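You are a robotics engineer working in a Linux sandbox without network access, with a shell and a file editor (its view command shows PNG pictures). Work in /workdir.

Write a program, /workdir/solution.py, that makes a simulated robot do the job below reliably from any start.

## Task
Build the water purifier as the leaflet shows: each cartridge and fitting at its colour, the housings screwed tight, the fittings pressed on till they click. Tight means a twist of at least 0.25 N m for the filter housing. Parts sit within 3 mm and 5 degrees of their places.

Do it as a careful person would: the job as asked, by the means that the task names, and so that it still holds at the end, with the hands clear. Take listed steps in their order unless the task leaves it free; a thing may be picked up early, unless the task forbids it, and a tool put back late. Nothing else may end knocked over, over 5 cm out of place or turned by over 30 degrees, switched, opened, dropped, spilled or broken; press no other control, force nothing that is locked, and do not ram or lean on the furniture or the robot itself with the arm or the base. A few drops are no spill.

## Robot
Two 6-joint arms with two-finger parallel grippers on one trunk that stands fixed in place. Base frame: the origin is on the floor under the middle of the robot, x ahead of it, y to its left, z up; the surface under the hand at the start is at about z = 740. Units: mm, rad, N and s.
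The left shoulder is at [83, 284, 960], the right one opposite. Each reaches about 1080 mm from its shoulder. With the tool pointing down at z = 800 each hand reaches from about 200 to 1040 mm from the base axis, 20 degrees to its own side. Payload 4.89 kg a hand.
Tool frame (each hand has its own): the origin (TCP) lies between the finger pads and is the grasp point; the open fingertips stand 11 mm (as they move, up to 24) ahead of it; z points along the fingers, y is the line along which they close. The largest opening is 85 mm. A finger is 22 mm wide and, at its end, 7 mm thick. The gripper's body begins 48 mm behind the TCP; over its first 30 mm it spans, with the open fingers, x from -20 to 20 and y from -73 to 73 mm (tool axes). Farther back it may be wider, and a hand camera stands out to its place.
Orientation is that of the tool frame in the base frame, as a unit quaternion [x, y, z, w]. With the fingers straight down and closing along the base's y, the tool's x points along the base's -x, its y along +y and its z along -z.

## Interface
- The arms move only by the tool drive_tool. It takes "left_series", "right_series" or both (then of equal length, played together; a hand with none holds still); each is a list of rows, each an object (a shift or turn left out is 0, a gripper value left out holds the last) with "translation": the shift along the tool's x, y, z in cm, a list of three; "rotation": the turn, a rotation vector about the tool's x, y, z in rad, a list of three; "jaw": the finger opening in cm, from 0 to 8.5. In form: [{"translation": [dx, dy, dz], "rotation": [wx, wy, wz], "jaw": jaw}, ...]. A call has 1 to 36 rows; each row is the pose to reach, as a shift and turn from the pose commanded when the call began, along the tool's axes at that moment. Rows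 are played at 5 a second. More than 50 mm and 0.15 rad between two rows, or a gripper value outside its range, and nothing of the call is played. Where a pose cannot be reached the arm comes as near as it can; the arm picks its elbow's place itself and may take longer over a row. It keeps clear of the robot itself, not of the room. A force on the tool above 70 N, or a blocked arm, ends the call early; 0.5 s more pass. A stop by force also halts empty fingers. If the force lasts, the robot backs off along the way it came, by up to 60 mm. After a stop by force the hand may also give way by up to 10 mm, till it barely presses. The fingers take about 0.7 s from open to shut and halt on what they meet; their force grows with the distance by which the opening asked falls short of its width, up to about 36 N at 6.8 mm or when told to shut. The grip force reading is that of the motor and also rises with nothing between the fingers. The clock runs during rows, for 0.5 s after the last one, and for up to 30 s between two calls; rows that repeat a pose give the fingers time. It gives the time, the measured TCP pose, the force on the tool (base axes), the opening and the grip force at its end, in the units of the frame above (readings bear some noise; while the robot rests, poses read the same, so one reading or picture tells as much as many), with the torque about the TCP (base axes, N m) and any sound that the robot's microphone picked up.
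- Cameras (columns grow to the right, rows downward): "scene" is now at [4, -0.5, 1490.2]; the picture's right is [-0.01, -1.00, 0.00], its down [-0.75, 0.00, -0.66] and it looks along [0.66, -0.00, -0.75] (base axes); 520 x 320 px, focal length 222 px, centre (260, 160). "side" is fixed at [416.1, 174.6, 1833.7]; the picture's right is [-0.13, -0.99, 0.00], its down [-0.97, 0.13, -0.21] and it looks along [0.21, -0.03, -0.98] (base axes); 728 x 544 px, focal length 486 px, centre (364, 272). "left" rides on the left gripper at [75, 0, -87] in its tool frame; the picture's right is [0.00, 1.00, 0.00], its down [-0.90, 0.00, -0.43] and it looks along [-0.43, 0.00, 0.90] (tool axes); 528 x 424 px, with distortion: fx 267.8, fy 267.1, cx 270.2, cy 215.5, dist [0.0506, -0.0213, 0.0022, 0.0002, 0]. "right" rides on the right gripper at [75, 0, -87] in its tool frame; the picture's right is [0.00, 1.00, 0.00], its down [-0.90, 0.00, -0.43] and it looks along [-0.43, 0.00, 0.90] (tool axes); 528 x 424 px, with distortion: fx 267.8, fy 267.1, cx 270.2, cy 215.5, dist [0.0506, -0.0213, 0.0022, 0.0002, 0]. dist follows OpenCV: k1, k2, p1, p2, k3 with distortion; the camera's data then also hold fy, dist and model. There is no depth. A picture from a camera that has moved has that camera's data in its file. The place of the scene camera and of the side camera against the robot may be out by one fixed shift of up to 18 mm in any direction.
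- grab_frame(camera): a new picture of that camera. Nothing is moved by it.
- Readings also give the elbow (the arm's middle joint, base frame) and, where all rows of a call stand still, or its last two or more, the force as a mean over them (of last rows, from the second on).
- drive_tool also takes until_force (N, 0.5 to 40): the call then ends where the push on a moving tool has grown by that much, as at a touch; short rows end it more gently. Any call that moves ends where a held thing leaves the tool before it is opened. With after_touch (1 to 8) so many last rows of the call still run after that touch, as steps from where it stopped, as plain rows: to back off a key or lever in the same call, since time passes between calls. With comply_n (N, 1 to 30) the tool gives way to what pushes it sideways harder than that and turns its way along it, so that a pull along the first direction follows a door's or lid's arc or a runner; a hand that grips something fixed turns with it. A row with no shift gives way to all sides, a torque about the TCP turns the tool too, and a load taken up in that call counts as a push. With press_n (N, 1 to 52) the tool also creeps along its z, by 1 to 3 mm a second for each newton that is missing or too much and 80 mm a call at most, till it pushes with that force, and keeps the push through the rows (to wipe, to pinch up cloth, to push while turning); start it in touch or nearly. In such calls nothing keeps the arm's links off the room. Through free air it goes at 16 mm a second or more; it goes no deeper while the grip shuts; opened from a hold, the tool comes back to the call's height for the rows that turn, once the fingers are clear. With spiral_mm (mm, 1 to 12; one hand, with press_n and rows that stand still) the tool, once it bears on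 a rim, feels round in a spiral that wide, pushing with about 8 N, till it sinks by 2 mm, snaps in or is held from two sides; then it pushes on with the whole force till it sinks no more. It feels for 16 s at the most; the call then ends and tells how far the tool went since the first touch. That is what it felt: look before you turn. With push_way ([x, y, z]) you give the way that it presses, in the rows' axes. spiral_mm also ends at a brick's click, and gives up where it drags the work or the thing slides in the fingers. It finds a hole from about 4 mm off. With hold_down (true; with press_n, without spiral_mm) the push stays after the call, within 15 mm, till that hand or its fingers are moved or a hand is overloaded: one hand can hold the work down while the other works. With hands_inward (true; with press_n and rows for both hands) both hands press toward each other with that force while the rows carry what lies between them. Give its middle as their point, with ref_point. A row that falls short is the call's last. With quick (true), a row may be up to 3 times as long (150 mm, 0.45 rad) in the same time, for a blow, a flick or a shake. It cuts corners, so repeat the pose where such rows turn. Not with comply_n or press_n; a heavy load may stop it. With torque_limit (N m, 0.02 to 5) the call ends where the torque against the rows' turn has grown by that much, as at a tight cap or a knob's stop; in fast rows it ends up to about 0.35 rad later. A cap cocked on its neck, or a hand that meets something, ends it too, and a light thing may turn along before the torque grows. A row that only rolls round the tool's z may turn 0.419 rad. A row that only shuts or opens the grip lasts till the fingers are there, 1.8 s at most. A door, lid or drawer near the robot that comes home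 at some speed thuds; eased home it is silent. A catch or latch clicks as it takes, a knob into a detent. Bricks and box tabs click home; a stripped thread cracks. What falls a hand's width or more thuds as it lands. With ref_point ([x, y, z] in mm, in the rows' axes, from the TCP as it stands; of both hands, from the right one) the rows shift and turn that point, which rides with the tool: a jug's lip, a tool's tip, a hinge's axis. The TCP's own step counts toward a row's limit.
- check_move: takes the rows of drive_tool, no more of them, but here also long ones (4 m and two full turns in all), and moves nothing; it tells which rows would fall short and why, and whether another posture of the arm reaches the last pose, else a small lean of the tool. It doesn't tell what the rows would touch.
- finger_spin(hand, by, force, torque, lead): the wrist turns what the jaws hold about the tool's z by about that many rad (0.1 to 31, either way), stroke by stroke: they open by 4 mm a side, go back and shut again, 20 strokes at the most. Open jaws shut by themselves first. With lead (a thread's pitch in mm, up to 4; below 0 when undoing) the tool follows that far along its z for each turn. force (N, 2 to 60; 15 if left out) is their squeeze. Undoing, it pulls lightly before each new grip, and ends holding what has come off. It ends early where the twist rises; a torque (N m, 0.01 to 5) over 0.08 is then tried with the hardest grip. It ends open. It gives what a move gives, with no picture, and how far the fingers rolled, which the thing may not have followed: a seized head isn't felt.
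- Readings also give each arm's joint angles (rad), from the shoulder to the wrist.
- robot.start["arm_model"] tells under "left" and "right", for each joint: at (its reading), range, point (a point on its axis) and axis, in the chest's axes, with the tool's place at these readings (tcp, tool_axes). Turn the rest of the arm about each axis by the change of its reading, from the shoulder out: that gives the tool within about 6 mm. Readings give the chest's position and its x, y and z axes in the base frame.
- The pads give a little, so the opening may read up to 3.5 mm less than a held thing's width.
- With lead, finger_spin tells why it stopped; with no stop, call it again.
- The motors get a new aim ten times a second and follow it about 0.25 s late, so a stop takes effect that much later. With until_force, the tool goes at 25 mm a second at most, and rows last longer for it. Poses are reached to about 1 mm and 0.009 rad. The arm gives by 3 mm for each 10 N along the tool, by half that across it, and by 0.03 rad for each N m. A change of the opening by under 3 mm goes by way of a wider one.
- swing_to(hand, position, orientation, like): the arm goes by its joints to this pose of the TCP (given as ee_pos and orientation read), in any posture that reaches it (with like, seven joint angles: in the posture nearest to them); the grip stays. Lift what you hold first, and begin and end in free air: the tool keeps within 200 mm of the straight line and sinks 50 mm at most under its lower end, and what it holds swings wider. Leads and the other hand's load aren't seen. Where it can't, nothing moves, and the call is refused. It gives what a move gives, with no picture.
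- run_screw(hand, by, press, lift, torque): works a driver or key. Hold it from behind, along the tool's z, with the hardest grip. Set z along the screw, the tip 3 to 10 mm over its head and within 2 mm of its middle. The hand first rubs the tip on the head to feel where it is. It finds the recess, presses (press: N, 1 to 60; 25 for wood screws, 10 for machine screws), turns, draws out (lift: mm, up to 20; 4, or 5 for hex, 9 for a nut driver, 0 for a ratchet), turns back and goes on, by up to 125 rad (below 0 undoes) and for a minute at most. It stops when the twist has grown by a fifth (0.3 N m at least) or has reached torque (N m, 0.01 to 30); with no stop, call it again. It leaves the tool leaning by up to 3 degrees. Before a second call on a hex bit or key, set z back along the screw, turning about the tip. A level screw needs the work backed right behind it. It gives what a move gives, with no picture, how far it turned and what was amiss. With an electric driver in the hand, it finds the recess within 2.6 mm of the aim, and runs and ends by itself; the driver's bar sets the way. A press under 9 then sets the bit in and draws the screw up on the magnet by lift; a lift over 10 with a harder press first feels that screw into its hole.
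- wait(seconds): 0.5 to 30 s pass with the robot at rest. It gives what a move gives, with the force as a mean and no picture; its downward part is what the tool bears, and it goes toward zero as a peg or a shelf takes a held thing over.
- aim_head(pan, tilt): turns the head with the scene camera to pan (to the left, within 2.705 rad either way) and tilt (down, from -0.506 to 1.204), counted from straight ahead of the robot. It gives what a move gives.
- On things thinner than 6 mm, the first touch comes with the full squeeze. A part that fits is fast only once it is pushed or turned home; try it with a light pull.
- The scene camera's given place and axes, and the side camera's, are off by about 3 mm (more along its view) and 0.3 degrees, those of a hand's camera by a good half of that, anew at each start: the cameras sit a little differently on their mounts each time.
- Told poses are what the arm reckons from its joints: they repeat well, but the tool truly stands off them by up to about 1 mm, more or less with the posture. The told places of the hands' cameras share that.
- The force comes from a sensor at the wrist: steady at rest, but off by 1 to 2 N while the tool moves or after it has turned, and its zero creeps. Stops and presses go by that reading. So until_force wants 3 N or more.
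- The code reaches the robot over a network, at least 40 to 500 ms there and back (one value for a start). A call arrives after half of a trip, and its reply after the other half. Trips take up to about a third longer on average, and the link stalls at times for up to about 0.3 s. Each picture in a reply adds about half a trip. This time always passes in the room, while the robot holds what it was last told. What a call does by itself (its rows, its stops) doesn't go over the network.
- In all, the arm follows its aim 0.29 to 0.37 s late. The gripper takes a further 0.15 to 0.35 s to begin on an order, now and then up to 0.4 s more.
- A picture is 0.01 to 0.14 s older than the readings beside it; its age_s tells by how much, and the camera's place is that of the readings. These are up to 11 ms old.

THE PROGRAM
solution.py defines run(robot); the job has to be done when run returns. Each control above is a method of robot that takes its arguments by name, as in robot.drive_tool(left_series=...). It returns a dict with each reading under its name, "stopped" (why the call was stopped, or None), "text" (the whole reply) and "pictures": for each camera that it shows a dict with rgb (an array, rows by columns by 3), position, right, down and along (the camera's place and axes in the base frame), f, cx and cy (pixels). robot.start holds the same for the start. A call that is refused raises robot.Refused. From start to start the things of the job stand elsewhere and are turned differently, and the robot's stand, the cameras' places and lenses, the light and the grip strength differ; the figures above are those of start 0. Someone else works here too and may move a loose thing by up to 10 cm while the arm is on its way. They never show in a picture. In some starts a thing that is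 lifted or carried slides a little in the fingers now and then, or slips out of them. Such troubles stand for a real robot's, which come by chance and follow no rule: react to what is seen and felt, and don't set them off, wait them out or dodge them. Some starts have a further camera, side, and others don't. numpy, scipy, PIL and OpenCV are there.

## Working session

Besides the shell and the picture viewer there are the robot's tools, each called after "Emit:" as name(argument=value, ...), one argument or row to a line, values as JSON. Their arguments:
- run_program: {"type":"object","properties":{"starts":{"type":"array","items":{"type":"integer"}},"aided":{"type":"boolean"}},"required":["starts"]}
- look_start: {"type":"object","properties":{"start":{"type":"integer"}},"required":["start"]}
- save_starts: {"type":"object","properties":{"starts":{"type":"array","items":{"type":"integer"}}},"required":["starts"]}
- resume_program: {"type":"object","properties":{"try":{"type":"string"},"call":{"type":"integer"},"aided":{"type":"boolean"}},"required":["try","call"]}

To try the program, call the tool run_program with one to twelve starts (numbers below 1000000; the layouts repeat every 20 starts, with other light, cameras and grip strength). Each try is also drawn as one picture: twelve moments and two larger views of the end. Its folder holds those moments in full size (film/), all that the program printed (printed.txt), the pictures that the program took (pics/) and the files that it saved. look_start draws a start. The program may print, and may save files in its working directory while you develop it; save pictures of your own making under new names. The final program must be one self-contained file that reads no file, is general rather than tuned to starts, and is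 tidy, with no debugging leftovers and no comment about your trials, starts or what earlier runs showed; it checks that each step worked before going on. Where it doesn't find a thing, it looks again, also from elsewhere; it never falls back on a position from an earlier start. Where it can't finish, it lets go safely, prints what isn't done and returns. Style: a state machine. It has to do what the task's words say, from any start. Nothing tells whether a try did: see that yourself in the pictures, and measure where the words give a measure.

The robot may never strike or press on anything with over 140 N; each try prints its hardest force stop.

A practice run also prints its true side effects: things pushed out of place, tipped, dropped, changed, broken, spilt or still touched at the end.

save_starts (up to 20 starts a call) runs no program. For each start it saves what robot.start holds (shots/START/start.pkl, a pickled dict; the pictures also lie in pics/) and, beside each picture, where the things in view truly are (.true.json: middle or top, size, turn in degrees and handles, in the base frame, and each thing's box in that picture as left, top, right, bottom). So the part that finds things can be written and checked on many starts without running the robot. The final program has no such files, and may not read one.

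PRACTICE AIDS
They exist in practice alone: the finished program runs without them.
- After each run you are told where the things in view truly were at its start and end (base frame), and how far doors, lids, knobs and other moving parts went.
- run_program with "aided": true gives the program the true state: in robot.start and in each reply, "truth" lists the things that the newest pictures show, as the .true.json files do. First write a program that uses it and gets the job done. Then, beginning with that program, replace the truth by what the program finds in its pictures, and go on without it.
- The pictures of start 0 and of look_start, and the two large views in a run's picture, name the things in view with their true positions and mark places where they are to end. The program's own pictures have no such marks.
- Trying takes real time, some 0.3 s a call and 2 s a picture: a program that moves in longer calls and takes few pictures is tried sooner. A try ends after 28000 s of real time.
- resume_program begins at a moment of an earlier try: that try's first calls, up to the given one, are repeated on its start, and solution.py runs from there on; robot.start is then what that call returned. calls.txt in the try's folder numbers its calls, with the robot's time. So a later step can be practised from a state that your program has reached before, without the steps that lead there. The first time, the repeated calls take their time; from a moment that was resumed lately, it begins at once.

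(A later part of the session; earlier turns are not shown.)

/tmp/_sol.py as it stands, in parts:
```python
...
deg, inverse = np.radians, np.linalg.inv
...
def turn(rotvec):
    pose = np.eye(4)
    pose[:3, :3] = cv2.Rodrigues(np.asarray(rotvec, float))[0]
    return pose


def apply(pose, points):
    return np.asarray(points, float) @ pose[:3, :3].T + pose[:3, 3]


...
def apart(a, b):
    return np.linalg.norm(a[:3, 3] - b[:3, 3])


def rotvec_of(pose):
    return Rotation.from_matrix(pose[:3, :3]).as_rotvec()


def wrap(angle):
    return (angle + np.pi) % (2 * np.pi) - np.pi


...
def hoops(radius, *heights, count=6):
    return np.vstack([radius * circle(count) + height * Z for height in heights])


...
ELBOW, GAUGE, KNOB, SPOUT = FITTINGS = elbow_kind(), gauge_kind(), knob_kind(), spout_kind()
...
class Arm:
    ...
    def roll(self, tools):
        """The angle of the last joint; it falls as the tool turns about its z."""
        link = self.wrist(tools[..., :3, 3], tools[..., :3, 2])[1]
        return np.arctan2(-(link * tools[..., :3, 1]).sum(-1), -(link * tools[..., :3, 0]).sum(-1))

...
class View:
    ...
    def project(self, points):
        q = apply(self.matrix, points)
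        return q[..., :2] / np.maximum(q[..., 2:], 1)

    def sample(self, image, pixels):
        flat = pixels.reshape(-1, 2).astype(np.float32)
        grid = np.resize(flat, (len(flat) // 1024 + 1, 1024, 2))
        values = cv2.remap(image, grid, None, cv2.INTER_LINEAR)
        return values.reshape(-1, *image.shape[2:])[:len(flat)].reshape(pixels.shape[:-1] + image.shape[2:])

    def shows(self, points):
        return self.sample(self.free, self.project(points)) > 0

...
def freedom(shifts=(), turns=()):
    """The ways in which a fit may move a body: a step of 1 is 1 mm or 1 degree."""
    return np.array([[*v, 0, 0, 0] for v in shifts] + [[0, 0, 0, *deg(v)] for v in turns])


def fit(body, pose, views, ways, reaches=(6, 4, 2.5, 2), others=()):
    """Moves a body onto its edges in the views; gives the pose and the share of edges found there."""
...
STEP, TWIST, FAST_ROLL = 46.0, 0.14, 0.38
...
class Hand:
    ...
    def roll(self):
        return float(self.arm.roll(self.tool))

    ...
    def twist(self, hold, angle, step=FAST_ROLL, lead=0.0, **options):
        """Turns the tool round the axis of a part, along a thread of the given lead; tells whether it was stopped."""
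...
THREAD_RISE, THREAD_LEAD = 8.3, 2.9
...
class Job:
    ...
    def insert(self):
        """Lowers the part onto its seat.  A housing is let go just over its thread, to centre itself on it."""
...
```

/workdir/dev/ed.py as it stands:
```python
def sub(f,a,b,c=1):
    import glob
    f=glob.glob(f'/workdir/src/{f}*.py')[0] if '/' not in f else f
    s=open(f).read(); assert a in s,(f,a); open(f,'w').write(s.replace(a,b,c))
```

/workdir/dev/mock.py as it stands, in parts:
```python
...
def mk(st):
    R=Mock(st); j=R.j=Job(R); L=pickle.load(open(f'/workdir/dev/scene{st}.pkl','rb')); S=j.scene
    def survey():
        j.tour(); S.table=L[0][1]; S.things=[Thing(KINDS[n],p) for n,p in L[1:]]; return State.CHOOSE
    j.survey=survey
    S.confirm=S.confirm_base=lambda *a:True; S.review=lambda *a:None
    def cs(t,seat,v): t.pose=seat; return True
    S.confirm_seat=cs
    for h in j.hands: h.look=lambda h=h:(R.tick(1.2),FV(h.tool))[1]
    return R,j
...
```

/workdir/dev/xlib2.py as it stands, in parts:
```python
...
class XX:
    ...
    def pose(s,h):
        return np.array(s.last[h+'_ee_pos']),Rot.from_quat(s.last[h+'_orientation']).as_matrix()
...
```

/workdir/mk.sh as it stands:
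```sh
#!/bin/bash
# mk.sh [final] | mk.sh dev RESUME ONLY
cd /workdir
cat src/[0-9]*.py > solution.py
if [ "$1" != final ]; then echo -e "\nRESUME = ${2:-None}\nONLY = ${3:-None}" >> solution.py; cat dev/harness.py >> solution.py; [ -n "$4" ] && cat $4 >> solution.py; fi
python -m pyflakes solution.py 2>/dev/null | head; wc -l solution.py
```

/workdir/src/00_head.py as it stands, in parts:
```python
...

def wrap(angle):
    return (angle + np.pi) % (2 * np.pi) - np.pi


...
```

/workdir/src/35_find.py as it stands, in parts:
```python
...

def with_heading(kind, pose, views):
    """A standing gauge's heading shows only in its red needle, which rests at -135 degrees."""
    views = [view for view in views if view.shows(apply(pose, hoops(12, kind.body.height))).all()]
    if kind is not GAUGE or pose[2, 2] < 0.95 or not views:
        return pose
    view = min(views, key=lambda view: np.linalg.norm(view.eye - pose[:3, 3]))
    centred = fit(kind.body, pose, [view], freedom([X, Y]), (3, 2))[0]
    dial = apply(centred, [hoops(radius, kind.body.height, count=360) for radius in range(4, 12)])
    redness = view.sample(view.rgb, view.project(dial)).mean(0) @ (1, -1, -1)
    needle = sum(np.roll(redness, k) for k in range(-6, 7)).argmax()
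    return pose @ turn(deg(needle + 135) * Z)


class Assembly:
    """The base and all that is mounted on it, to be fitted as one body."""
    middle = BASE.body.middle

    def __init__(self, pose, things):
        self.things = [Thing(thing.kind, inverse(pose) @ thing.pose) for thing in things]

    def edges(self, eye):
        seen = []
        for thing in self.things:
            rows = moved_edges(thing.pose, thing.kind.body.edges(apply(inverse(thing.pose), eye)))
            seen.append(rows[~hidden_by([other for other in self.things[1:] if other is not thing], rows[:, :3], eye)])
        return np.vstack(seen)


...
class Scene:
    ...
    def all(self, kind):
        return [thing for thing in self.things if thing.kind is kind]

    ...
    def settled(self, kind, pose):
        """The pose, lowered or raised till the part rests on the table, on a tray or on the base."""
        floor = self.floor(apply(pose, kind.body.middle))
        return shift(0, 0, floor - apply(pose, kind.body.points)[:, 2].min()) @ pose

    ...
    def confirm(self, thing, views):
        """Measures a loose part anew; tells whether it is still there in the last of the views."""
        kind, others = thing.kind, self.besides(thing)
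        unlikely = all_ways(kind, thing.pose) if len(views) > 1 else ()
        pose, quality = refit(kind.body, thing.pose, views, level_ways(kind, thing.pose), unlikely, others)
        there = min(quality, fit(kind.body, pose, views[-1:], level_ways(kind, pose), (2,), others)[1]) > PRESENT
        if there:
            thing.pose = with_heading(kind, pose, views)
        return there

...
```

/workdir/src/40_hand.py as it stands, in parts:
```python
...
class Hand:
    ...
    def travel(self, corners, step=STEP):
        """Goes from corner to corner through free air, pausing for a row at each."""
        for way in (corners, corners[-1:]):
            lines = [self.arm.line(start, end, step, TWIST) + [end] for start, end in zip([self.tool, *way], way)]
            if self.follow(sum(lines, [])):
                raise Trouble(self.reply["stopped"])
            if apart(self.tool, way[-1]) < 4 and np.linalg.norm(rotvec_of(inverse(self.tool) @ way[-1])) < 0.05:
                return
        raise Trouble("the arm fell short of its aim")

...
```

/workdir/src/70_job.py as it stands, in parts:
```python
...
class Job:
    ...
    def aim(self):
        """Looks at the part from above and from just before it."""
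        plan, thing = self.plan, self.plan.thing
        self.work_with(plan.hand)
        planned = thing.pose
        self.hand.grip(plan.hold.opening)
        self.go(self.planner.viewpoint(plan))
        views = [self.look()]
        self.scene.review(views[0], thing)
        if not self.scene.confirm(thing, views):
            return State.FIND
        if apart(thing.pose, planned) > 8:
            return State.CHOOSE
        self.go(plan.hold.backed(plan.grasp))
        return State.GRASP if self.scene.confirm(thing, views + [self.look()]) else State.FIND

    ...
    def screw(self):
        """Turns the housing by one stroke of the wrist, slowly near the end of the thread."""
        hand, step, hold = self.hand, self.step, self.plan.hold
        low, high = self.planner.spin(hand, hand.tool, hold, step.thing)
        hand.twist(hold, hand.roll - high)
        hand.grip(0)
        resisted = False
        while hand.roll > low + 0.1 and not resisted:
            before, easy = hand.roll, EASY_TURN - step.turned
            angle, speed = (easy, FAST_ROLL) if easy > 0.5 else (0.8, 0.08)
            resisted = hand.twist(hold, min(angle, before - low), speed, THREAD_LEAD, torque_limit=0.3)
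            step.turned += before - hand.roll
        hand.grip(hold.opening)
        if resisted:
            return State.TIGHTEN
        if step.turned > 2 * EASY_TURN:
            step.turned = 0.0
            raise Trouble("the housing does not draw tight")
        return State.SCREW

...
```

```bash
cd /workdir && cat > /tmp/e1.py <<'E'
import sys; sys.path.insert(0,'/workdir/dev')
from ed import sub
s=open('/workdir/src/35_find.py').read()
a=s.index('def with_heading'); b=s.index('class Assembly')
new='''def with_heading(kind, pose, views):
    """A standing gauge's heading shows only in its red needle, which rests at -135 degrees.
    Where glare hides the needle, the heading stays as it was."""
    if kind is not GAUGE or pose[2, 2] < 0.95:
        return pose
    redness, dial = np.zeros(360), [hoops(radius, kind.body.height, count=360) for radius in range(4, 12)]
    for view in (view for view in views if view.shows(apply(pose, dial)).all()):
        centred = fit(kind.body, pose, [view], freedom([X, Y]), (3, 2))[0]
        redness += view.sample(view.rgb, view.project(apply(centred, dial))).mean(0) @ (1, -0.7, -0.3)
    redness = np.mean([np.roll(redness, k) for k in range(-6, 7)], axis=0)
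    plain = redness.max() > np.roll(redness, -redness.argmax())[40:-40].max() + 0.04
    return pose @ turn(deg(redness.argmax() + 135) * Z) if plain else pose


'''
open('/workdir/src/35_find.py','w').write(s[:a]+new+s[b:])
sub('35','''            thing.pose = with_heading(kind, pose, views)
        return there''','''            thing.pose = with_heading(kind, max(pose, self.settled(kind, pose), key=lambda p: p[2, 3]), views)
        return there''')
sub('00','''def wrap(angle):
    return (angle + np.pi) % (2 * np.pi) - np.pi
''','''def turned_apart(a, b):
    return np.linalg.norm(rotvec_of(inverse(a) @ b))
''')
sub('40','np.linalg.norm(rotvec_of(inverse(self.tool) @ way[-1])) < 0.05','turned_apart(self.tool, way[-1]) < 0.05')
sub('70','if apart(thing.pose, planned) > 8:','if apart(thing.pose, planned) > 8 or turned_apart(thing.pose, planned) > deg(20):')
sub('70','''            angle, speed = (easy, FAST_ROLL) if easy > 0.5 else (0.8, 0.08)
            resisted = hand.twist(hold, min(angle, before - low), speed, THREAD_LEAD, torque_limit=0.3)''','''            angle, speed, limit = (easy, FAST_ROLL, 0.55) if easy > 0.5 else (0.8, 0.08, 0.3)
            resisted = hand.twist(hold, min(angle, before - low), speed, THREAD_LEAD, torque_limit=limit)''')
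E
python /tmp/e1.py; grep -n "wrap(" src/*.py dev/*.py | head; ./mk.sh dev; cat dev/mock.py | head -80
```

```text
dev/t6.py:19:            bad=tt and (e>5 or abs(tilt-tt['tilt'])>15 or kind is ELBOW and abs(wrap(heading(t.pose[:,0])-deg(tt['yaw'])))>.15)
2052 solution.py
from lib import *
import traceback
KINDS={k.name:k for k in [TABLE,BASE,LEAFLET,TRAY,*KIT]}
class Mock:
    class Refused(Exception): pass
    def __init__(s,st):
        s.start=pickle.load(open(f'/workdir/shots/{st%20}/start.pkl','rb')); s.T={h:toolpose(s.start,h) for h in HOMES}; s.w=dict(left=85,right=85); s.t=0; s.n=0; s.notes=[]; s.tz=0; s.by={}
    def reply(s,stopped=None,heard=None):
        o=dict(stopped=stopped,heard=heard,t=s.t)
        for h,T in s.T.items():
            o[h+'_ee_pos']=T[:3,3]; o[h+'_orientation']=Rotation.from_matrix(T[:3,:3]).as_quat(); o[h+'_width']=s.w[h]; o[h+'_wrist_torque']=[0,0,s.tz]; o[h+'_ft_force']=[0,0,0]
        return o
    def tick(s,d): s.t+=d; s.by[s.j._state]=s.by.get(s.j._state,0)+d
    def drive_tool(s,**k):
        j=s.j; s.n+=1; s.tick(.9); stopped=heard=None
        for h in HOMES:
            rows=k.get(h+'_series'); hand=[x for x in j.hands if x.name==h][0]
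            if not rows: continue
            assert len(rows)<=36
            P=[np.eye(4)]+[placed(turn(r.get('rotation',[0,0,0])),10*np.array(r.get('translation',[0,0,0]))) for r in rows]
            for a,b in zip(P,P[1:]):
                rv=rotvec_of(inverse(a)@b)
                if apart(a,b)>50 or np.linalg.norm(rv)>(0.419 if np.linalg.norm(rv[:2])<1e-3 else .15): raise s.Refused(f'row too long {apart(a,b):.0f} {rv}')
            T0=s.T[h]; bad=np.isinf(hand.arm.strain(T0@np.array(P[1:])))
            if bad.any():
                T=T0@P[1+bad.argmax()]; pivot,link,normal=hand.arm.wrist(T[:3,3],T[:3,2])
                s.notes.append(f'[{j._state} {h[0]} unreach {bad.sum()}/{len(bad)} span {np.linalg.norm(np.cross(pivot-100*link-hand.arm.root,normal)):.0f} r{hand.arm.roll(T):.2f}]')
            for i,(p,r) in enumerate(zip(P[1:],rows)):
                if h=='left' or 'left_series' not in k: s.tick(max(.2,apart(P[i],p)/25 if 'until_force' in k else 0))
                s.T[h]=T0@p
                if 'jaw' in r:
                    s.w[h]=r['jaw']*10 or j.plan.hold.width; s.tick(.7); s.tz=0
                if 'until_force' in k and j._state in('insert','set_down') and s.T[h][2,3]<j.target[2,3]:
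                    s.T[h][2,3]=j.target[2,3]; stopped='touch'; heard='snap'*(j.step.kind in FITTINGS); break
                if 'torque_limit' in k and j.step.turned+r['rotation'][2]>19.1: stopped='torque'; break
                if j._state=='tighten' and 'rotation' in r and s.w[h]<60: s.tz+=.15
        return s.reply(stopped,heard)
class FV:
    def __init__(s,t): s.tool=t
    def taken_from(s,t): return s
def mk(st):
    R=Mock(st); j=R.j=Job(R); L=pickle.load(open(f'/workdir/dev/scene{st}.pkl','rb')); S=j.scene
    def survey():
        j.tour(); S.table=L[0][1]; S.things=[Thing(KINDS[n],p) for n,p in L[1:]]; return State.CHOOSE
    j.survey=survey
    S.confirm=S.confirm_base=lambda *a:True; S.review=lambda *a:None
    def cs(t,seat,v): t.pose=seat; return True
    S.confirm_seat=cs
    for h in j.hands: h.look=lambda h=h:(R.tick(1.2),FV(h.tool))[1]
    return R,j
import lib; lib.refit=lambda body,pose,*a:(pose,1)
lean=lambda T:np.degrees(np.arccos(np.clip(-T[2,2],-1,1)))
_print=print
def one(st):
    global print
    R,j=mk(st); t0=time.time(); o=R.notes
    lib.print=lambda m:o.append('!!'+m) if not m.startswith('done') else None
    def wrap_state(name):
        f=getattr(j,name)
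        def g():
            j._state=name; c=time.process_time(); out=f(); R.tick(time.process_time()-c); p=j.plan
            if name=='choose' and out is State.AIM:
                a,b=lean(p.grasp),lean(p.goal@p.hold.pose)
                o.append(f"{p.thing.kind.name.split()[-1][:2]}{p.hand.name[0].upper()}{p.cost:.0f}"+(f"({a:.0f},{b:.0f})" if a+b>1 else '')+('' if p.mounts else f'>{p.goal[:2,3].round()}'))
            if name=='regrip': o.append('s'+p.hand.name[0].upper()+f'{-p.cost:.0f}')
            if name=='search': raise SystemError('search')
            return out
        setattr(j,name,g)
    for s_ in State: wrap_state(s_.name.lower())
    try: j.run()
    except Exception: o.append(traceback.format_exc()[-200:])
    _print(st,f'cpu{time.time()-t0:.0f} t{R.t:.0f} n{R.n}',' '.join(o),{k:round(v) for k,v in R.by.items()} if len(sys.argv)==2 else '',flush=True)
if __name__=='__main__':
    from multiprocessing import Pool
    cv2.setNumThreads(1)
    Pool(2).map(one,[int(a) for a in sys.argv[1:]] or range(21,41),1)
```

Emit:
run_program(
  starts=[60,43,44,45,49,50,52,55,56,57,47,51],
  aided=true,
)

```text
start 60: the program ran to its end; ended at 753 s after 351 calls; force stops 0; side effects: none; picture: runs/019_start60/film.png
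truly, at the start (base frame, mm): purifier base middle [670.0, 44.0, 768.0], turned -96.0 degrees; sealing ring middle [583.0, 430.0, 754.0], turned -90.0 degrees; sediment cartridge middle [678.0, -341.0, 789.0], turned -142.0 degrees; top bung middle [492.0, 265.0, 750.0], turned -3.0 degrees; sealing ring middle [583.0, 340.0, 754.0], turned -90.0 degrees; carbon cartridge middle [702.0, -194.0, 789.0], turned -66.0 degrees; top bung middle [528.0, 37.0, 750.0], turned -106.0 degrees; sealing ring middle [583.0, 250.0, 754.0], turned -90.0 degrees; membrane cartridge middle [810.0, -284.0, 789.0], turned 77.0 degrees; top bung middle [821.0, 55.0, 750.0], turned 159.0 degrees; filter housing middle [746.0, 429.0, 801.0], turned 162.0 degrees; filter housing middle [894.0, 392.0, 797.0], turned -177.0 degrees; filter housing middle [763.0, 315.0, 801.0], turned 135.0 degrees; inlet elbow middle [568.0, -206.0, 760.0], turned -131.0 degrees; pressure gauge middle [940.0, -232.0, 754.0], turned 48.0 degrees; tap knob middle [552.0, -56.0, 753.0], turned 41.0 degrees
truly, at the end (base frame, mm): purifier base middle [667.0, 44.0, 768.0], turned -97.0 degrees; sealing ring middle [697.0, 40.0, 773.0], turned -126.0 degrees; sediment cartridge middle [707.0, 124.0, 829.0], turned -109.0 degrees; top bung middle [698.0, 40.0, 874.0], turned -4.0 degrees; sealing ring middle [707.0, 123.0, 773.0], turned -112.0 degrees; carbon cartridge middle [698.0, 40.0, 829.0], turned -41.0 degrees; top bung middle [707.0, 124.0, 874.0], turned -78.0 degrees; sealing ring middle [687.0, -43.0, 773.0], turned -113.0 degrees; membrane cartridge middle [687.0, -43.0, 829.0], turned 100.0 degrees; top bung middle [687.0, -43.0, 874.0], turned -166.0 degrees; filter housing middle [687.0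, -43.0, 832.0], turned 118.0 degrees; filter housing middle [707.0, 123.0, 832.0], turned 153.0 degrees; filter housing middle [697.0, 40.0, 832.0], turned 105.0 degrees; inlet elbow middle [640.0, 152.0, 789.0], turned -98.0 degrees; pressure gauge middle [632.0, 82.0, 787.0], turned -96.0 degrees; tap knob middle [623.0, 15.0, 786.0], turned 34.0 degrees
END t=752.6 left=[]

start 43: the program ran to its end; ended at 764 s after 358 calls; force stops 0; side effects: none; picture: runs/019_start43/film.png
truly, at the start (base frame, mm): purifier base middle [738.0, -106.0, 768.0], turned -87.0 degrees; sealing ring middle [586.0, 277.0, 754.0], turned -89.0 degrees; sediment cartridge middle [909.0, -483.0, 785.0], turned 38.0 degrees; top bung middle [486.0, 57.0, 750.0], turned -30.0 degrees; sealing ring middle [588.0, 187.0, 754.0], turned -89.0 degrees; carbon cartridge middle [786.0, -349.0, 789.0], turned -127.0 degrees; top bung middle [676.0, 303.0, 754.0], turned -167.0 degrees; sealing ring middle [589.0, 97.0, 754.0], turned -89.0 degrees; membrane cartridge middle [755.0, -487.0, 789.0], turned 32.0 degrees; top bung middle [511.0, 229.0, 750.0], turned 27.0 degrees; filter housing middle [794.0, 300.0, 801.0], turned 40.0 degrees; filter housing middle [670.0, 147.0, 801.0], turned 115.0 degrees; filter housing middle [785.0, 84.0, 801.0], turned -22.0 degrees; inlet elbow middle [531.0, -453.0, 760.0], turned 48.0 degrees; pressure gauge middle [606.0, -21.0, 754.0], turned -179.0 degrees; tap knob middle [594.0, -209.0, 753.0], turned 86.0 degrees
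truly, at the end (base frame, mm): purifier base middle [736.0, -107.0, 768.0], turned -88.0 degrees; sealing ring middle [769.0, -190.0, 773.0], turned -133.0 degrees; sediment cartridge middle [762.0, -22.0, 829.0], turned 67.0 degrees; top bung middle [763.0, -22.0, 874.0], turned -48.0 degrees; sealing ring middle [763.0, -21.0, 773.0], turned -102.0 degrees; carbon cartridge middle [766.0, -105.0, 829.0], turned -110.0 degrees; top bung middle [765.0, -105.0, 874.0], turned 158.0 degrees; sealing ring middle [766.0, -106.0, 773.0], turned -118.0 degrees; membrane cartridge middle [769.0, -189.0, 829.0], turned 50.0 degrees; top bung middle [769.0, -189.0, 874.0], turned -7.0 degrees; filter housing middle [763.0, -21.0, 832.0], turned 6.0 degrees; filter housing middle [766.0, -105.0, 832.0], turned 97.0 degrees; filter housing middle [769.0, -189.0, 832.0], turned -41.0 degrees; inlet elbow middle [692.0, -3.0, 789.0], turned -88.0 degrees; pressure gauge middle [695.0, -74.0, 787.0], turned -87.0 degrees; tap knob middle [697.0, -142.0, 786.0], turned 88.0 degrees
END t=764.0 left=[]

start 44: the program ran to its end; ended at 1408 s after 626 calls; force stops 0; side effects: none; picture: runs/019_start44/film.png
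truly, at the start (base frame, mm): purifier base middle [540.0, 65.0, 768.0], turned -20.0 degrees; sealing ring middle [433.0, 430.0, 754.0], turned -90.0 degrees; sediment cartridge middle [535.0, -327.0, 789.0], turned -115.0 degrees; top bung middle [347.0, 178.0, 750.0], turned -44.0 degrees; sealing ring middle [433.0, 340.0, 754.0], turned -90.0 degrees; carbon cartridge middle [561.0, -139.0, 789.0], turned -56.0 degrees; top bung middle [524.0, 522.0, 750.0], turned 155.0 degrees; sealing ring middle [433.0, 250.0, 754.0], turned -90.0 degrees; membrane cartridge middle [795.0, -264.0, 785.0], turned -42.0 degrees; top bung middle [560.0, 462.0, 754.0], turned 141.0 degrees; filter housing middle [754.0, 405.0, 797.0], turned -177.0 degrees; filter housing middle [530.0, 387.0, 801.0], turned -10.0 degrees; filter housing middle [524.0, 297.0, 801.0], turned -163.0 degrees; inlet elbow middle [401.0, -267.0, 760.0], turned 108.0 degrees; pressure gauge middle [396.0, -453.0, 754.0], turned -55.0 degrees; tap knob middle [363.0, 126.0, 753.0], turned 8.0 degrees
truly, at the end (base frame, mm): purifier base middle [540.0, 66.0, 768.0], turned -20.0 degrees; sealing ring middle [629.0, 66.0, 773.0], turned -141.0 degrees; sediment cartridge middle [472.0, 122.0, 829.0], turned -75.0 degrees; top bung middle [472.0, 122.0, 874.0], turned -49.0 degrees; sealing ring middle [550.0, 93.0, 773.0], turned -109.0 degrees; carbon cartridge middle [550.0, 94.0, 829.0], turned -31.0 degrees; top bung middle [550.0, 94.0, 874.0], turned 115.0 degrees; sealing ring middle [471.0, 123.0, 773.0], turned -94.0 degrees; membrane cartridge middle [630.0, 65.0, 829.0], turned -38.0 degrees; top bung middle [632.0, 61.0, 883.0], turned 32.0 degrees; filter housing middle [550.0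, 94.0, 832.0], turned 141.0 degrees; filter housing middle [629.0, 66.0, 841.0], turned 137.0 degrees; filter housing middle [471.0, 122.0, 832.0], turned 171.0 degrees; inlet elbow middle [401.0, -267.0, 760.0], turned 108.0 degrees; pressure gauge middle [396.0, -453.0, 754.0], turned -55.0 degrees; tap knob middle [363.0, 126.0, 753.0], turned 8.0 degrees
END t=1408.2 left=['filter housing', 'tap knob', 'pressure gauge', 'spout', 'inlet elbow']

start 45: the program ran to its end; ended at 750 s after 377 calls; force stops 0; side effects: none; picture: runs/019_start45/film.png
truly, at the start (base frame, mm): purifier base middle [566.0, -45.0, 768.0], turned 0.0 degrees; sealing ring middle [483.0, 380.0, 754.0], turned -90.0 degrees; sediment cartridge middle [536.0, -408.0, 789.0], turned -101.0 degrees; top bung middle [401.0, 239.0, 750.0], turned -29.0 degrees; sealing ring middle [483.0, 290.0, 754.0], turned -90.0 degrees; carbon cartridge middle [568.0, -231.0, 789.0], turned -108.0 degrees; top bung middle [398.0, 313.0, 750.0], turned -145.0 degrees; sealing ring middle [483.0, 200.0, 754.0], turned -90.0 degrees; membrane cartridge middle [644.0, -277.0, 789.0], turned 51.0 degrees; top bung middle [569.0, 88.0, 750.0], turned 107.0 degrees; filter housing middle [791.0, 371.0, 797.0], turned -148.0 degrees; filter housing middle [662.0, 318.0, 801.0], turned 144.0 degrees; filter housing middle [659.0, 193.0, 801.0], turned -34.0 degrees; inlet elbow middle [677.0, -211.0, 760.0], turned 47.0 degrees; pressure gauge middle [759.0, -413.0, 755.0], turned -85.0 degrees; tap knob middle [421.0, -328.0, 757.0], turned -57.0 degrees
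truly, at the end (base frame, mm): purifier base middle [565.0, -44.0, 768.0], turned 0.0 degrees; sealing ring middle [649.0, -13.0, 773.0], turned -135.0 degrees; sediment cartridge middle [481.0, -14.0, 829.0], turned -56.0 degrees; top bung middle [650.0, -13.0, 874.0], turned -59.0 degrees; sealing ring middle [565.0, -14.0, 773.0], turned -119.0 degrees; carbon cartridge middle [566.0, -13.0, 829.0], turned -92.0 degrees; top bung middle [566.0, -14.0, 874.0], turned -174.0 degrees; sealing ring middle [481.0, -14.0, 773.0], turned -105.0 degrees; membrane cartridge middle [650.0, -13.0, 829.0], turned 82.0 degrees; top bung middle [481.0, -14.0, 874.0], turned 108.0 degrees; filter housing middle [481.0, -14.0, 832.0], turned 161.0 degrees; filter housing middle [565.0, -14.0, 832.0], turned 105.0 degrees; filter housing middle [649.0, -13.0, 832.0], turned -56.0 degrees; inlet elbow middle [461.0, -84.0, 789.0], turned 0.0 degrees; pressure gauge middle [531.0, -84.0, 787.0], turned -5.0 degrees; tap knob middle [599.0, -83.0, 786.0], turned -72.0 degrees
END t=750.0 left=[]

start 49: the program ran to its end; ended at 762 s after 346 calls; force stops 0; side effects: none; picture: runs/019_start49/film.png
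truly, at the start (base frame, mm): purifier base middle [629.0, -3.0, 768.0], turned 175.0 degrees; sealing ring middle [563.0, 357.0, 754.0], turned -87.0 degrees; sediment cartridge middle [934.0, -499.0, 785.0], turned -89.0 degrees; top bung middle [866.0, 354.0, 750.0], turned -111.0 degrees; sealing ring middle [568.0, 267.0, 754.0], turned -87.0 degrees; carbon cartridge middle [760.0, -223.0, 789.0], turned 172.0 degrees; top bung middle [671.0, 519.0, 750.0], turned -107.0 degrees; sealing ring middle [572.0, 177.0, 754.0], turned -87.0 degrees; membrane cartridge middle [737.0, -383.0, 789.0], turned -4.0 degrees; top bung middle [674.0, 145.0, 754.0], turned 139.0 degrees; filter housing middle [713.0, 378.0, 801.0], turned 144.0 degrees; filter housing middle [720.0, 276.0, 801.0], turned 145.0 degrees; filter housing middle [791.0, 178.0, 801.0], turned 28.0 degrees; inlet elbow middle [587.0, -211.0, 760.0], turned -63.0 degrees; pressure gauge middle [508.0, -395.0, 754.0], turned 104.0 degrees; tap knob middle [607.0, -110.0, 753.0], turned 91.0 degrees
truly, at the end (base frame, mm): purifier base middle [629.0, -2.0, 768.0], turned 174.0 degrees; sealing ring middle [542.0, -23.0, 773.0], turned -123.0 degrees; sediment cartridge middle [710.0, -40.0, 829.0], turned -50.0 degrees; top bung middle [627.0, -31.0, 874.0], turned -147.0 degrees; sealing ring middle [626.0, -32.0, 773.0], turned -108.0 degrees; carbon cartridge middle [626.0, -31.0, 829.0], turned -163.0 degrees; top bung middle [710.0, -40.0, 874.0], turned -160.0 degrees; sealing ring middle [710.0, -41.0, 773.0], turned -108.0 degrees; membrane cartridge middle [541.0, -23.0, 829.0], turned 33.0 degrees; top bung middle [541.0, -23.0, 874.0], turned 157.0 degrees; filter housing middle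 [542.0, -23.0, 832.0], turned 101.0 degrees; filter housing middle [626.0, -32.0, 832.0], turned 103.0 degrees; filter housing middle [709.0, -41.0, 832.0], turned -1.0 degrees; inlet elbow middle [737.0, 27.0, 789.0], turned 173.0 degrees; pressure gauge middle [667.0, 34.0, 787.0], turned 174.0 degrees; tap knob middle [599.0, 41.0, 786.0], turned -20.0 degrees
END t=762.3 left=[]

start 50: the program ran to its end; ended at 733 s after 351 calls; force stops 0; side effects: none; picture: runs/019_start50/film.png
truly, at the start (base frame, mm): purifier base middle [632.0, -141.0, 768.0], turned -164.0 degrees; sealing ring middle [536.0, 222.0, 754.0], turned -89.0 degrees; sediment cartridge middle [879.0, -577.0, 785.0], turned -34.0 degrees; top bung middle [691.0, 347.0, 750.0], turned -20.0 degrees; sealing ring middle [537.0, 132.0, 754.0], turned -89.0 degrees; carbon cartridge middle [818.0, -384.0, 785.0], turned -98.0 degrees; top bung middle [545.0, 335.0, 750.0], turned -131.0 degrees; sealing ring middle [537.0, 42.0, 754.0], turned -89.0 degrees; membrane cartridge middle [713.0, -532.0, 789.0], turned -62.0 degrees; top bung middle [459.0, 157.0, 750.0], turned -102.0 degrees; filter housing middle [875.0, 250.0, 797.0], turned -113.0 degrees; filter housing middle [746.0, 213.0, 801.0], turned -59.0 degrees; filter housing middle [757.0, 93.0, 801.0], turned -74.0 degrees; inlet elbow middle [450.0, -178.0, 756.0], turned -87.0 degrees; pressure gauge middle [551.0, -603.0, 758.0], turned -137.0 degrees; tap knob middle [562.0, -293.0, 753.0], turned -145.0 degrees
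truly, at the end (base frame, mm): purifier base middle [628.0, -142.0, 768.0], turned -164.0 degrees; sealing ring middle [718.0, -148.0, 773.0], turned -118.0 degrees; sediment cartridge middle [718.0, -147.0, 829.0], turned 1.0 degrees; top bung middle [637.0, -170.0, 874.0], turned -65.0 degrees; sealing ring middle [637.0, -171.0, 773.0], turned -114.0 degrees; carbon cartridge middle [637.0, -170.0, 829.0], turned -82.0 degrees; top bung middle [718.0, -147.0, 874.0], turned -179.0 degrees; sealing ring middle [557.0, -194.0, 773.0], turned -120.0 degrees; membrane cartridge middle [556.0, -194.0, 829.0], turned -31.0 degrees; top bung middle [556.0, -194.0, 874.0], turned -131.0 degrees; filter housing middle [556.0, -194.0, 832.0], turned -166.0 degrees; filter housing middle [637.0, -171.0, 832.0], turned -88.0 degrees; filter housing middle [717.0, -147.0, 832.0], turned -96.0 degrees; inlet elbow middle [718.0, -75.0, 789.0], turned -165.0 degrees; pressure gauge middle [650.0, -94.0, 787.0], turned -163.0 degrees; tap knob middle [585.0, -113.0, 786.0], turned 156.0 degrees
END t=732.9 left=[]

start 52: the program ran to its end; ended at 853 s after 425 calls; force stops 0; side effects: none; picture: runs/019_start52/film.png
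truly, at the start (base frame, mm): purifier base middle [793.0, -67.0, 768.0], turned -84.0 degrees; sealing ring middle [610.0, 329.0, 754.0], turned -85.0 degrees; sediment cartridge middle [795.0, -456.0, 789.0], turned 123.0 degrees; top bung middle [630.0, 3.0, 750.0], turned 113.0 degrees; sealing ring middle [617.0, 240.0, 754.0], turned -85.0 degrees; carbon cartridge middle [778.0, -252.0, 789.0], turned 102.0 degrees; top bung middle [641.0, 52.0, 750.0], turned 108.0 degrees; sealing ring middle [625.0, 151.0, 754.0], turned -85.0 degrees; membrane cartridge middle [856.0, -340.0, 789.0], turned 123.0 degrees; top bung middle [830.0, 391.0, 754.0], turned -131.0 degrees; filter housing middle [761.0, 341.0, 801.0], turned 43.0 degrees; filter housing middle [703.0, 256.0, 801.0], turned 171.0 degrees; filter housing middle [832.0, 183.0, 801.0], turned -72.0 degrees; inlet elbow middle [733.0, -467.0, 760.0], turned -71.0 degrees; pressure gauge middle [633.0, -231.0, 758.0], turned -170.0 degrees; tap knob middle [578.0, -122.0, 753.0], turned 23.0 degrees
truly, at the end (base frame, mm): purifier base middle [793.0, -67.0, 768.0], turned -85.0 degrees; sealing ring middle [815.0, 20.0, 773.0], turned -110.0 degrees; sediment cartridge middle [815.0, 20.0, 829.0], turned 154.0 degrees; top bung middle [822.0, -64.0, 874.0], turned 103.0 degrees; sealing ring middle [823.0, -64.0, 773.0], turned -111.0 degrees; carbon cartridge middle [822.0, -64.0, 829.0], turned 122.0 degrees; top bung middle [815.0, 20.0, 874.0], turned 156.0 degrees; sealing ring middle [830.0, -148.0, 773.0], turned -113.0 degrees; membrane cartridge middle [829.0, -148.0, 829.0], turned 143.0 degrees; top bung middle [829.0, -148.0, 874.0], turned -172.0 degrees; filter housing middle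 [830.0, -148.0, 832.0], turned -4.0 degrees; filter housing middle [822.0, -64.0, 832.0], turned 136.0 degrees; filter housing middle [815.0, 20.0, 832.0], turned -91.0 degrees; inlet elbow middle [743.0, 34.0, 789.0], turned -85.0 degrees; pressure gauge middle [750.0, -36.0, 787.0], turned -85.0 degrees; tap knob middle [756.0, -104.0, 786.0], turned 13.0 degrees
END t=853.4 left=[]

start 55: the program ran to its end; ended at 716 s after 348 calls; force stops 0; side effects: none; picture: runs/019_start55/film.png
truly, at the start (base frame, mm): purifier base middle [518.0, -65.0, 768.0], turned -94.0 degrees; sealing ring middle [429.0, 328.0, 754.0], turned -91.0 degrees; sediment cartridge middle [782.0, -494.0, 785.0], turned -148.0 degrees; top bung middle [545.0, 275.0, 754.0], turned -127.0 degrees; sealing ring middle [427.0, 238.0, 754.0], turned -91.0 degrees; carbon cartridge middle [590.0, -283.0, 789.0], turned 129.0 degrees; top bung middle [673.0, 52.0, 750.0], turned 18.0 degrees; sealing ring middle [426.0, 148.0, 754.0], turned -91.0 degrees; membrane cartridge middle [656.0, -362.0, 789.0], turned 44.0 degrees; top bung middle [785.0, 195.0, 750.0], turned 124.0 degrees; filter housing middle [553.0, 466.0, 797.0], turned 16.0 degrees; filter housing middle [627.0, 235.0, 801.0], turned -91.0 degrees; filter housing middle [595.0, 151.0, 801.0], turned 27.0 degrees; inlet elbow middle [382.0, -159.0, 756.0], turned 35.0 degrees; pressure gauge middle [419.0, -370.0, 758.0], turned -107.0 degrees; tap knob middle [514.0, -549.0, 753.0], turned -22.0 degrees
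truly, at the end (base frame, mm): purifier base middle [517.0, -64.0, 768.0], turned -95.0 degrees; sealing ring middle [541.0, -151.0, 773.0], turned -126.0 degrees; sediment cartridge middle [554.0, 17.0, 829.0], turned -105.0 degrees; top bung middle [547.0, -67.0, 874.0], turned -150.0 degrees; sealing ring middle [547.0, -67.0, 773.0], turned -126.0 degrees; carbon cartridge middle [546.0, -67.0, 829.0], turned 152.0 degrees; top bung middle [554.0, 17.0, 874.0], turned 30.0 degrees; sealing ring middle [554.0, 16.0, 773.0], turned -110.0 degrees; membrane cartridge middle [540.0, -151.0, 829.0], turned 73.0 degrees; top bung middle [540.0, -151.0, 874.0], turned 81.0 degrees; filter housing middle [540.0, -151.0, 832.0], turned -61.0 degrees; filter housing middle [554.0, 17.0, 832.0], turned -119.0 degrees; filter housing middle [547.0, -67.0, 832.0], turned 0.0 degrees; inlet elbow middle [486.0, 43.0, 789.0], turned -94.0 degrees; pressure gauge middle [480.0, -27.0, 787.0], turned -95.0 degrees; tap knob middle [474.0, -95.0, 786.0], turned 3.0 degrees
END t=715.6 left=[]

start 56: the program ran to its end; ended at 782 s after 362 calls; force stops 0; side effects: none; picture: runs/019_start56/film.png
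truly, at the start (base frame, mm): purifier base middle [507.0, -11.0, 768.0], turned -17.0 degrees; sealing ring middle [423.0, 364.0, 754.0], turned -93.0 degrees; sediment cartridge middle [620.0, -509.0, 785.0], turned 159.0 degrees; top bung middle [716.0, 303.0, 750.0], turned 42.0 degrees; sealing ring middle [418.0, 275.0, 754.0], turned -93.0 degrees; carbon cartridge middle [654.0, -205.0, 789.0], turned 178.0 degrees; top bung middle [472.0, 157.0, 754.0], turned -51.0 degrees; sealing ring middle [412.0, 185.0, 754.0], turned -93.0 degrees; membrane cartridge middle [654.0, -339.0, 789.0], turned -39.0 degrees; top bung middle [637.0, 497.0, 750.0], turned 95.0 degrees; filter housing middle [642.0, 346.0, 801.0], turned 112.0 degrees; filter housing middle [617.0, 263.0, 801.0], turned -93.0 degrees; filter housing middle [557.0, 186.0, 801.0], turned 86.0 degrees; inlet elbow middle [525.0, -394.0, 760.0], turned -2.0 degrees; pressure gauge middle [442.0, -193.0, 758.0], turned -58.0 degrees; tap knob middle [580.0, -250.0, 757.0], turned 22.0 degrees
truly, at the end (base frame, mm): purifier base middle [505.0, -10.0, 768.0], turned -18.0 degrees; sealing ring middle [515.0, 18.0, 773.0], turned -112.0 degrees; sediment cartridge middle [435.0, 43.0, 829.0], turned -143.0 degrees; top bung middle [594.0, -7.0, 874.0], turned -31.0 degrees; sealing ring middle [435.0, 44.0, 773.0], turned -112.0 degrees; carbon cartridge middle [514.0, 18.0, 829.0], turned -155.0 degrees; top bung middle [514.0, 18.0, 874.0], turned -69.0 degrees; sealing ring middle [594.0, -8.0, 773.0], turned -120.0 degrees; membrane cartridge middle [594.0, -7.0, 829.0], turned -10.0 degrees; top bung middle [435.0, 43.0, 874.0], turned 46.0 degrees; filter housing middle [594.0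, -8.0, 832.0], turned 70.0 degrees; filter housing middle [514.0, 18.0, 832.0], turned -134.0 degrees; filter housing middle [435.0, 44.0, 832.0], turned 60.0 degrees; inlet elbow middle [393.0, -16.0, 789.0], turned -20.0 degrees; pressure gauge middle [460.0, -38.0, 787.0], turned -19.0 degrees; tap knob middle [525.0, -59.0, 786.0], turned 65.0 degrees
END t=782.1 left=[]

start 57: the program ran to its end; ended at 860 s after 403 calls; force stops 0; side effects: none; picture: runs/019_start57/film.png
truly, at the start (base frame, mm): purifier base middle [637.0, -162.0, 768.0], turned -98.0 degrees; sealing ring middle [483.0, 230.0, 754.0], turned -90.0 degrees; sediment cartridge middle [527.0, -568.0, 789.0], turned -42.0 degrees; top bung middle [580.0, 271.0, 754.0], turned -86.0 degrees; sealing ring middle [483.0, 140.0, 754.0], turned -90.0 degrees; carbon cartridge middle [646.0, -355.0, 789.0], turned 83.0 degrees; top bung middle [413.0, -47.0, 750.0], turned -180.0 degrees; sealing ring middle [483.0, 50.0, 754.0], turned -90.0 degrees; membrane cartridge middle [665.0, -455.0, 789.0], turned -176.0 degrees; top bung middle [467.0, -95.0, 750.0], turned -38.0 degrees; filter housing middle [582.0, 179.0, 801.0], turned -127.0 degrees; filter housing middle [711.0, 132.0, 801.0], turned -123.0 degrees; filter housing middle [665.0, 39.0, 801.0], turned 45.0 degrees; inlet elbow middle [476.0, -247.0, 756.0], turned -131.0 degrees; pressure gauge middle [443.0, -456.0, 758.0], turned -52.0 degrees; tap knob middle [448.0, -153.0, 753.0], turned 60.0 degrees
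truly, at the end (base frame, mm): purifier base middle [634.0, -162.0, 768.0], turned -98.0 degrees; sealing ring middle [651.0, -250.0, 773.0], turned -129.0 degrees; sediment cartridge middle [676.0, -84.0, 829.0], turned 12.0 degrees; top bung middle [651.0, -250.0, 874.0], turned -116.0 degrees; sealing ring middle [677.0, -84.0, 773.0], turned -113.0 degrees; carbon cartridge middle [663.0, -167.0, 829.0], turned 100.0 degrees; top bung middle [663.0, -168.0, 874.0], turned 111.0 degrees; sealing ring middle [663.0, -167.0, 773.0], turned -113.0 degrees; membrane cartridge middle [651.0, -250.0, 829.0], turned -157.0 degrees; top bung middle [676.0, -85.0, 874.0], turned -22.0 degrees; filter housing middle [664.0, -167.0, 832.0], turned -157.0 degrees; filter housing middle [652.0, -250.0, 832.0], turned -160.0 degrees; filter housing middle [676.0, -84.0, 832.0], turned 29.0 degrees; inlet elbow middle [610.0, -53.0, 789.0], turned -100.0 degrees; pressure gauge middle [600.0, -123.0, 787.0], turned -99.0 degrees; tap knob middle [590.0, -190.0, 786.0], turned 52.0 degrees
END t=860.2 left=[]

start 47: the program ran to its end; ended at 864 s after 372 calls; force stops 0; side effects: none; picture: runs/019_start47/film.png
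truly, at the start (base frame, mm): purifier base middle [588.0, -110.0, 768.0], turned 116.0 degrees; sealing ring middle [483.0, 280.0, 754.0], turned -90.0 degrees; sediment cartridge middle [650.0, -465.0, 789.0], turned -178.0 degrees; top bung middle [506.0, 375.0, 750.0], turned 60.0 degrees; sealing ring middle [483.0, 190.0, 754.0], turned -90.0 degrees; carbon cartridge middle [677.0, -368.0, 789.0], turned 92.0 degrees; top bung middle [398.0, 188.0, 752.0], turned -86.0 degrees; sealing ring middle [483.0, 100.0, 754.0], turned -90.0 degrees; membrane cartridge middle [709.0, -439.0, 789.0], turned -65.0 degrees; top bung middle [548.0, 65.0, 754.0], turned 38.0 degrees; filter housing middle [664.0, 230.0, 801.0], turned 88.0 degrees; filter housing middle [855.0, 138.0, 797.0], turned -33.0 degrees; filter housing middle [675.0, 86.0, 801.0], turned -176.0 degrees; inlet elbow middle [529.0, -583.0, 756.0], turned -137.0 degrees; pressure gauge middle [435.0, -433.0, 758.0], turned -114.0 degrees; tap knob middle [672.0, -606.0, 753.0], turned -101.0 degrees
truly, at the end (base frame, mm): purifier base middle [588.0, -110.0, 768.0], turned 116.0 degrees; sealing ring middle [561.0, -123.0, 773.0], turned -124.0 degrees; sediment cartridge middle [599.0, -199.0, 829.0], turned -153.0 degrees; top bung middle [599.0, -199.0, 874.0], turned 11.0 degrees; sealing ring middle [598.0, -199.0, 773.0], turned -125.0 degrees; carbon cartridge middle [562.0, -123.0, 829.0], turned 118.0 degrees; top bung middle [523.0, -47.0, 874.0], turned -161.0 degrees; sealing ring middle [525.0, -47.0, 773.0], turned -109.0 degrees; membrane cartridge middle [524.0, -47.0, 829.0], turned -25.0 degrees; top bung middle [561.0, -123.0, 874.0], turned 19.0 degrees; filter housing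 middle [598.0, -198.0, 832.0], turned 47.0 degrees; filter housing middle [524.0, -47.0, 832.0], turned -60.0 degrees; filter housing middle [561.0, -123.0, 832.0], turned 172.0 degrees; inlet elbow middle [670.0, -186.0, 789.0], turned 116.0 degrees; pressure gauge middle [639.0, -123.0, 787.0], turned 116.0 degrees; tap knob middle [609.0, -62.0, 786.0], turned 46.0 degrees
END t=864.0 left=[]

start 51: the program ran to its end; ended at 746 s after 354 calls; force stops 0; side effects: none; picture: runs/019_start51/film.png
truly, at the start (base frame, mm): purifier base middle [599.0, 47.0, 768.0], turned 4.0 degrees; sealing ring middle [483.0, 430.0, 754.0], turned -90.0 degrees; sediment cartridge middle [825.0, -359.0, 785.0], turned 89.0 degrees; top bung middle [767.0, 427.0, 750.0], turned 121.0 degrees; sealing ring middle [483.0, 340.0, 754.0], turned -90.0 degrees; carbon cartridge middle [665.0, -166.0, 789.0], turned 149.0 degrees; top bung middle [455.0, 514.0, 750.0], turned -6.0 degrees; sealing ring middle [483.0, 250.0, 754.0], turned -90.0 degrees; membrane cartridge middle [794.0, -220.0, 785.0], turned 69.0 degrees; top bung middle [640.0, 182.0, 750.0], turned 150.0 degrees; filter housing middle [704.0, 446.0, 801.0], turned 174.0 degrees; filter housing middle [589.0, 382.0, 801.0], turned -130.0 degrees; filter housing middle [637.0, 265.0, 801.0], turned -144.0 degrees; inlet elbow middle [548.0, -205.0, 760.0], turned 172.0 degrees; pressure gauge middle [723.0, -144.0, 758.0], turned -94.0 degrees; tap knob middle [399.0, -181.0, 753.0], turned 62.0 degrees
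truly, at the end (base frame, mm): purifier base middle [599.0, 47.0, 768.0], turned 4.0 degrees; sealing ring middle [680.0, 82.0, 773.0], turned -131.0 degrees; sediment cartridge middle [514.0, 71.0, 829.0], turned 123.0 degrees; top bung middle [597.0, 77.0, 874.0], turned 99.0 degrees; sealing ring middle [597.0, 76.0, 773.0], turned -116.0 degrees; carbon cartridge middle [597.0, 77.0, 829.0], turned 170.0 degrees; top bung middle [514.0, 71.0, 874.0], turned -62.0 degrees; sealing ring middle [513.0, 70.0, 773.0], turned -101.0 degrees; membrane cartridge middle [681.0, 82.0, 829.0], turned 88.0 degrees; top bung middle [681.0, 82.0, 874.0], turned 139.0 degrees; filter housing middle [513.0, 71.0, 832.0], turned 127.0 degrees; filter housing middle [597.0, 77.0, 832.0], turned -164.0 degrees; filter housing middle [681.0, 83.0, 832.0], turned -162.0 degrees; inlet elbow middle [497.0, 0.0, 789.0], turned 2.0 degrees; pressure gauge middle [568.0, 4.0, 787.0], turned 4.0 degrees; tap knob middle [636.0, 9.0, 786.0], turned 141.0 degrees
END t=746.4 left=[]
```

```bash
cd /workdir && grep -n "PRINT\|plan " runs/019_start44/log.txt | cut -c1-170 | head -60
```

```text
41:    plan right sealing ring at [432.6 250.3 754.5] cost 3.5 w59 lean 0/0 mount [470.6 122.8 772. ] cpu 0.7
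88:PRINT done: sealing ring
91:    plan right sealing ring at [432.5 340.5 754.5] cost 3.6 w59 lean 0/0 mount [550.9  93.2 772. ] cpu 0.3
137:PRINT done: sealing ring
140:    plan left sealing ring at [432.3 430.4 754.5] cost 4.1 w59 lean 0/0 mount [630.2  65.1 772. ] cpu 0.2
188:PRINT done: sealing ring
191:    plan right sediment cartridge at [ 534.1 -327.1  789.3] cost 0.3 w39 lean 0/0 mount [470.8 122.6 784. ] cpu 0.3
235:PRINT done: sediment cartridge
238:    plan right carbon cartridge at [ 560.4 -138.3  789.3] cost 0.0 w39 lean 0/0 mount [550.9  93.5 784. ] cpu 0.3
281:PRINT done: carbon cartridge
284:    plan right membrane cartridge at [ 793.8 -264.6  785.3] cost 0.0 w39 lean 0/0 mount [629.7  64.7 784. ] cpu 0.2
326:PRINT done: membrane cartridge
329:    plan right top bung at [347.  178.7 750.2] cost 3.6 w23.5 lean 0/0 mount [471.2 121.8 864. ] cpu 1.5
370:PRINT done: top bung
373:    plan left top bung at [522.9 521.9 750.2] cost 3.9 w23.5 lean 0/0 mount [549.7  93.3 864. ] cpu 0.6
418:PRINT done: top bung
421:    plan left top bung at [559.9 461.8 754.2] cost 5.8 w23.5 lean 0/0 mount [630.8  65.  864. ] cpu 0.4
448:    plan left top bung at [595.5 382.9 754.2] cost 6.8 w23.5 lean 10/10 mount [630.8  64.2 864. ] cpu 0.6
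485:PRINT insert: the top bung has slipped
490:PRINT find: stopped in row 4 (left hand): the held thing left the tool; the commanded pose is now the measured one
532:PRINT done: top bung
535:    plan left filter housing at [523.8 297.  801.6] cost 0.0 w58 lean 0/0 mount [471.2 122.5 783.3] cpu 0.5
628:PRINT done: filter housing
631:    plan left filter housing at [753.6 404.4 797.6] cost 0.0 w58 lean 0/0 mount [550.2  94.1 783.3] cpu 0.2
723:PRINT done: filter housing
726:    plan left filter housing at [529.4 387.2 801.6] cost 0.0 w58 lean 0/0 mount [630.   65.8 783.3] cpu 0.2
843:PRINT screw: the housing does not draw tight
930:PRINT screw: the housing does not draw tight
1030:PRINT screw: the housing does not draw tight
1117:PRINT screw: the housing does not draw tight
1277:PRINT not done: filter housing
1278:PRINT not done: tap knob
1279:PRINT not done: pressure gauge
1280:PRINT not done: spout
1281:PRINT not done: inlet elbow
```

```bash
cd /workdir && for r in runs/019_*; do echo "== $r"; grep "PRINT\|^FIND\|^SEARCH\|^CENTRE\|^INSPECT\|DETOUR\|thud" $r/log.txt | grep -v "PRINT done" | cut -c1-170 | head -12; done
```

```text
== runs/019_start43
FIND [filter housing] call 159
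CENTRE [filter housing] call 183
== runs/019_start44
FIND [top bung] call 145
PRINT insert: the top bung has slipped
FIND [top bung] call 162
PRINT find: stopped in row 4 (left hand): the held thing left the tool; the commanded pose is now the measured one
FIND [top bung] call 164
INSPECT [top bung] call 168
CENTRE [filter housing] call 271
PRINT screw: the housing does not draw tight
INSPECT [filter housing] call 322
CENTRE [filter housing] call 330
PRINT screw: the housing does not draw tight
INSPECT [filter housing] call 381
== runs/019_start45
FIND [filter housing] call 161
CENTRE [filter housing] call 184
    plan right pressure gauge at [ 759.9 -414.   754.7] cost 10.6 w34 lean 20/45 DETOUR [ 796. -488.  740.] cpu 4.9
== runs/019_start47
    plan left top bung at [397.6 186.8 751.8] cost 16.1 w23.5 lean 45/45 DETOUR [580. 424. 740.] cpu 3.8
FIND [filter housing] call 253
CENTRE [filter housing] call 275
== runs/019_start49
== runs/019_start50
== runs/019_start51
== runs/019_start52
PRINT carry: stopped in row 10 (right hand): the held thing left the tool; the commanded pose is now the measured one
INSPECT [sealing ring] call 46
FIND [sealing ring] call 53
SEARCH [sealing ring] call 57
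    plan left top bung at [829.1 390.4 754.2] cost 8.8 w23.5 lean 0/0 DETOUR [628.   4. 740.] cpu 4.3
FIND [top bung] call 207
== runs/019_start55
== runs/019_start56
CENTRE [filter housing] call 253
PRINT press: the spout did not click
INSPECT [inlet elbow] call 341
== runs/019_start57
PRINT grasp: stopped in row 4 (right hand): the held thing left the tool; the commanded pose is now the measured one
FIND [filter housing] call 204
CENTRE [filter housing] call 229
PRINT press: the spout did not click
PRINT press: the spout did not click
INSPECT [spout] call 362
== runs/019_start60
```

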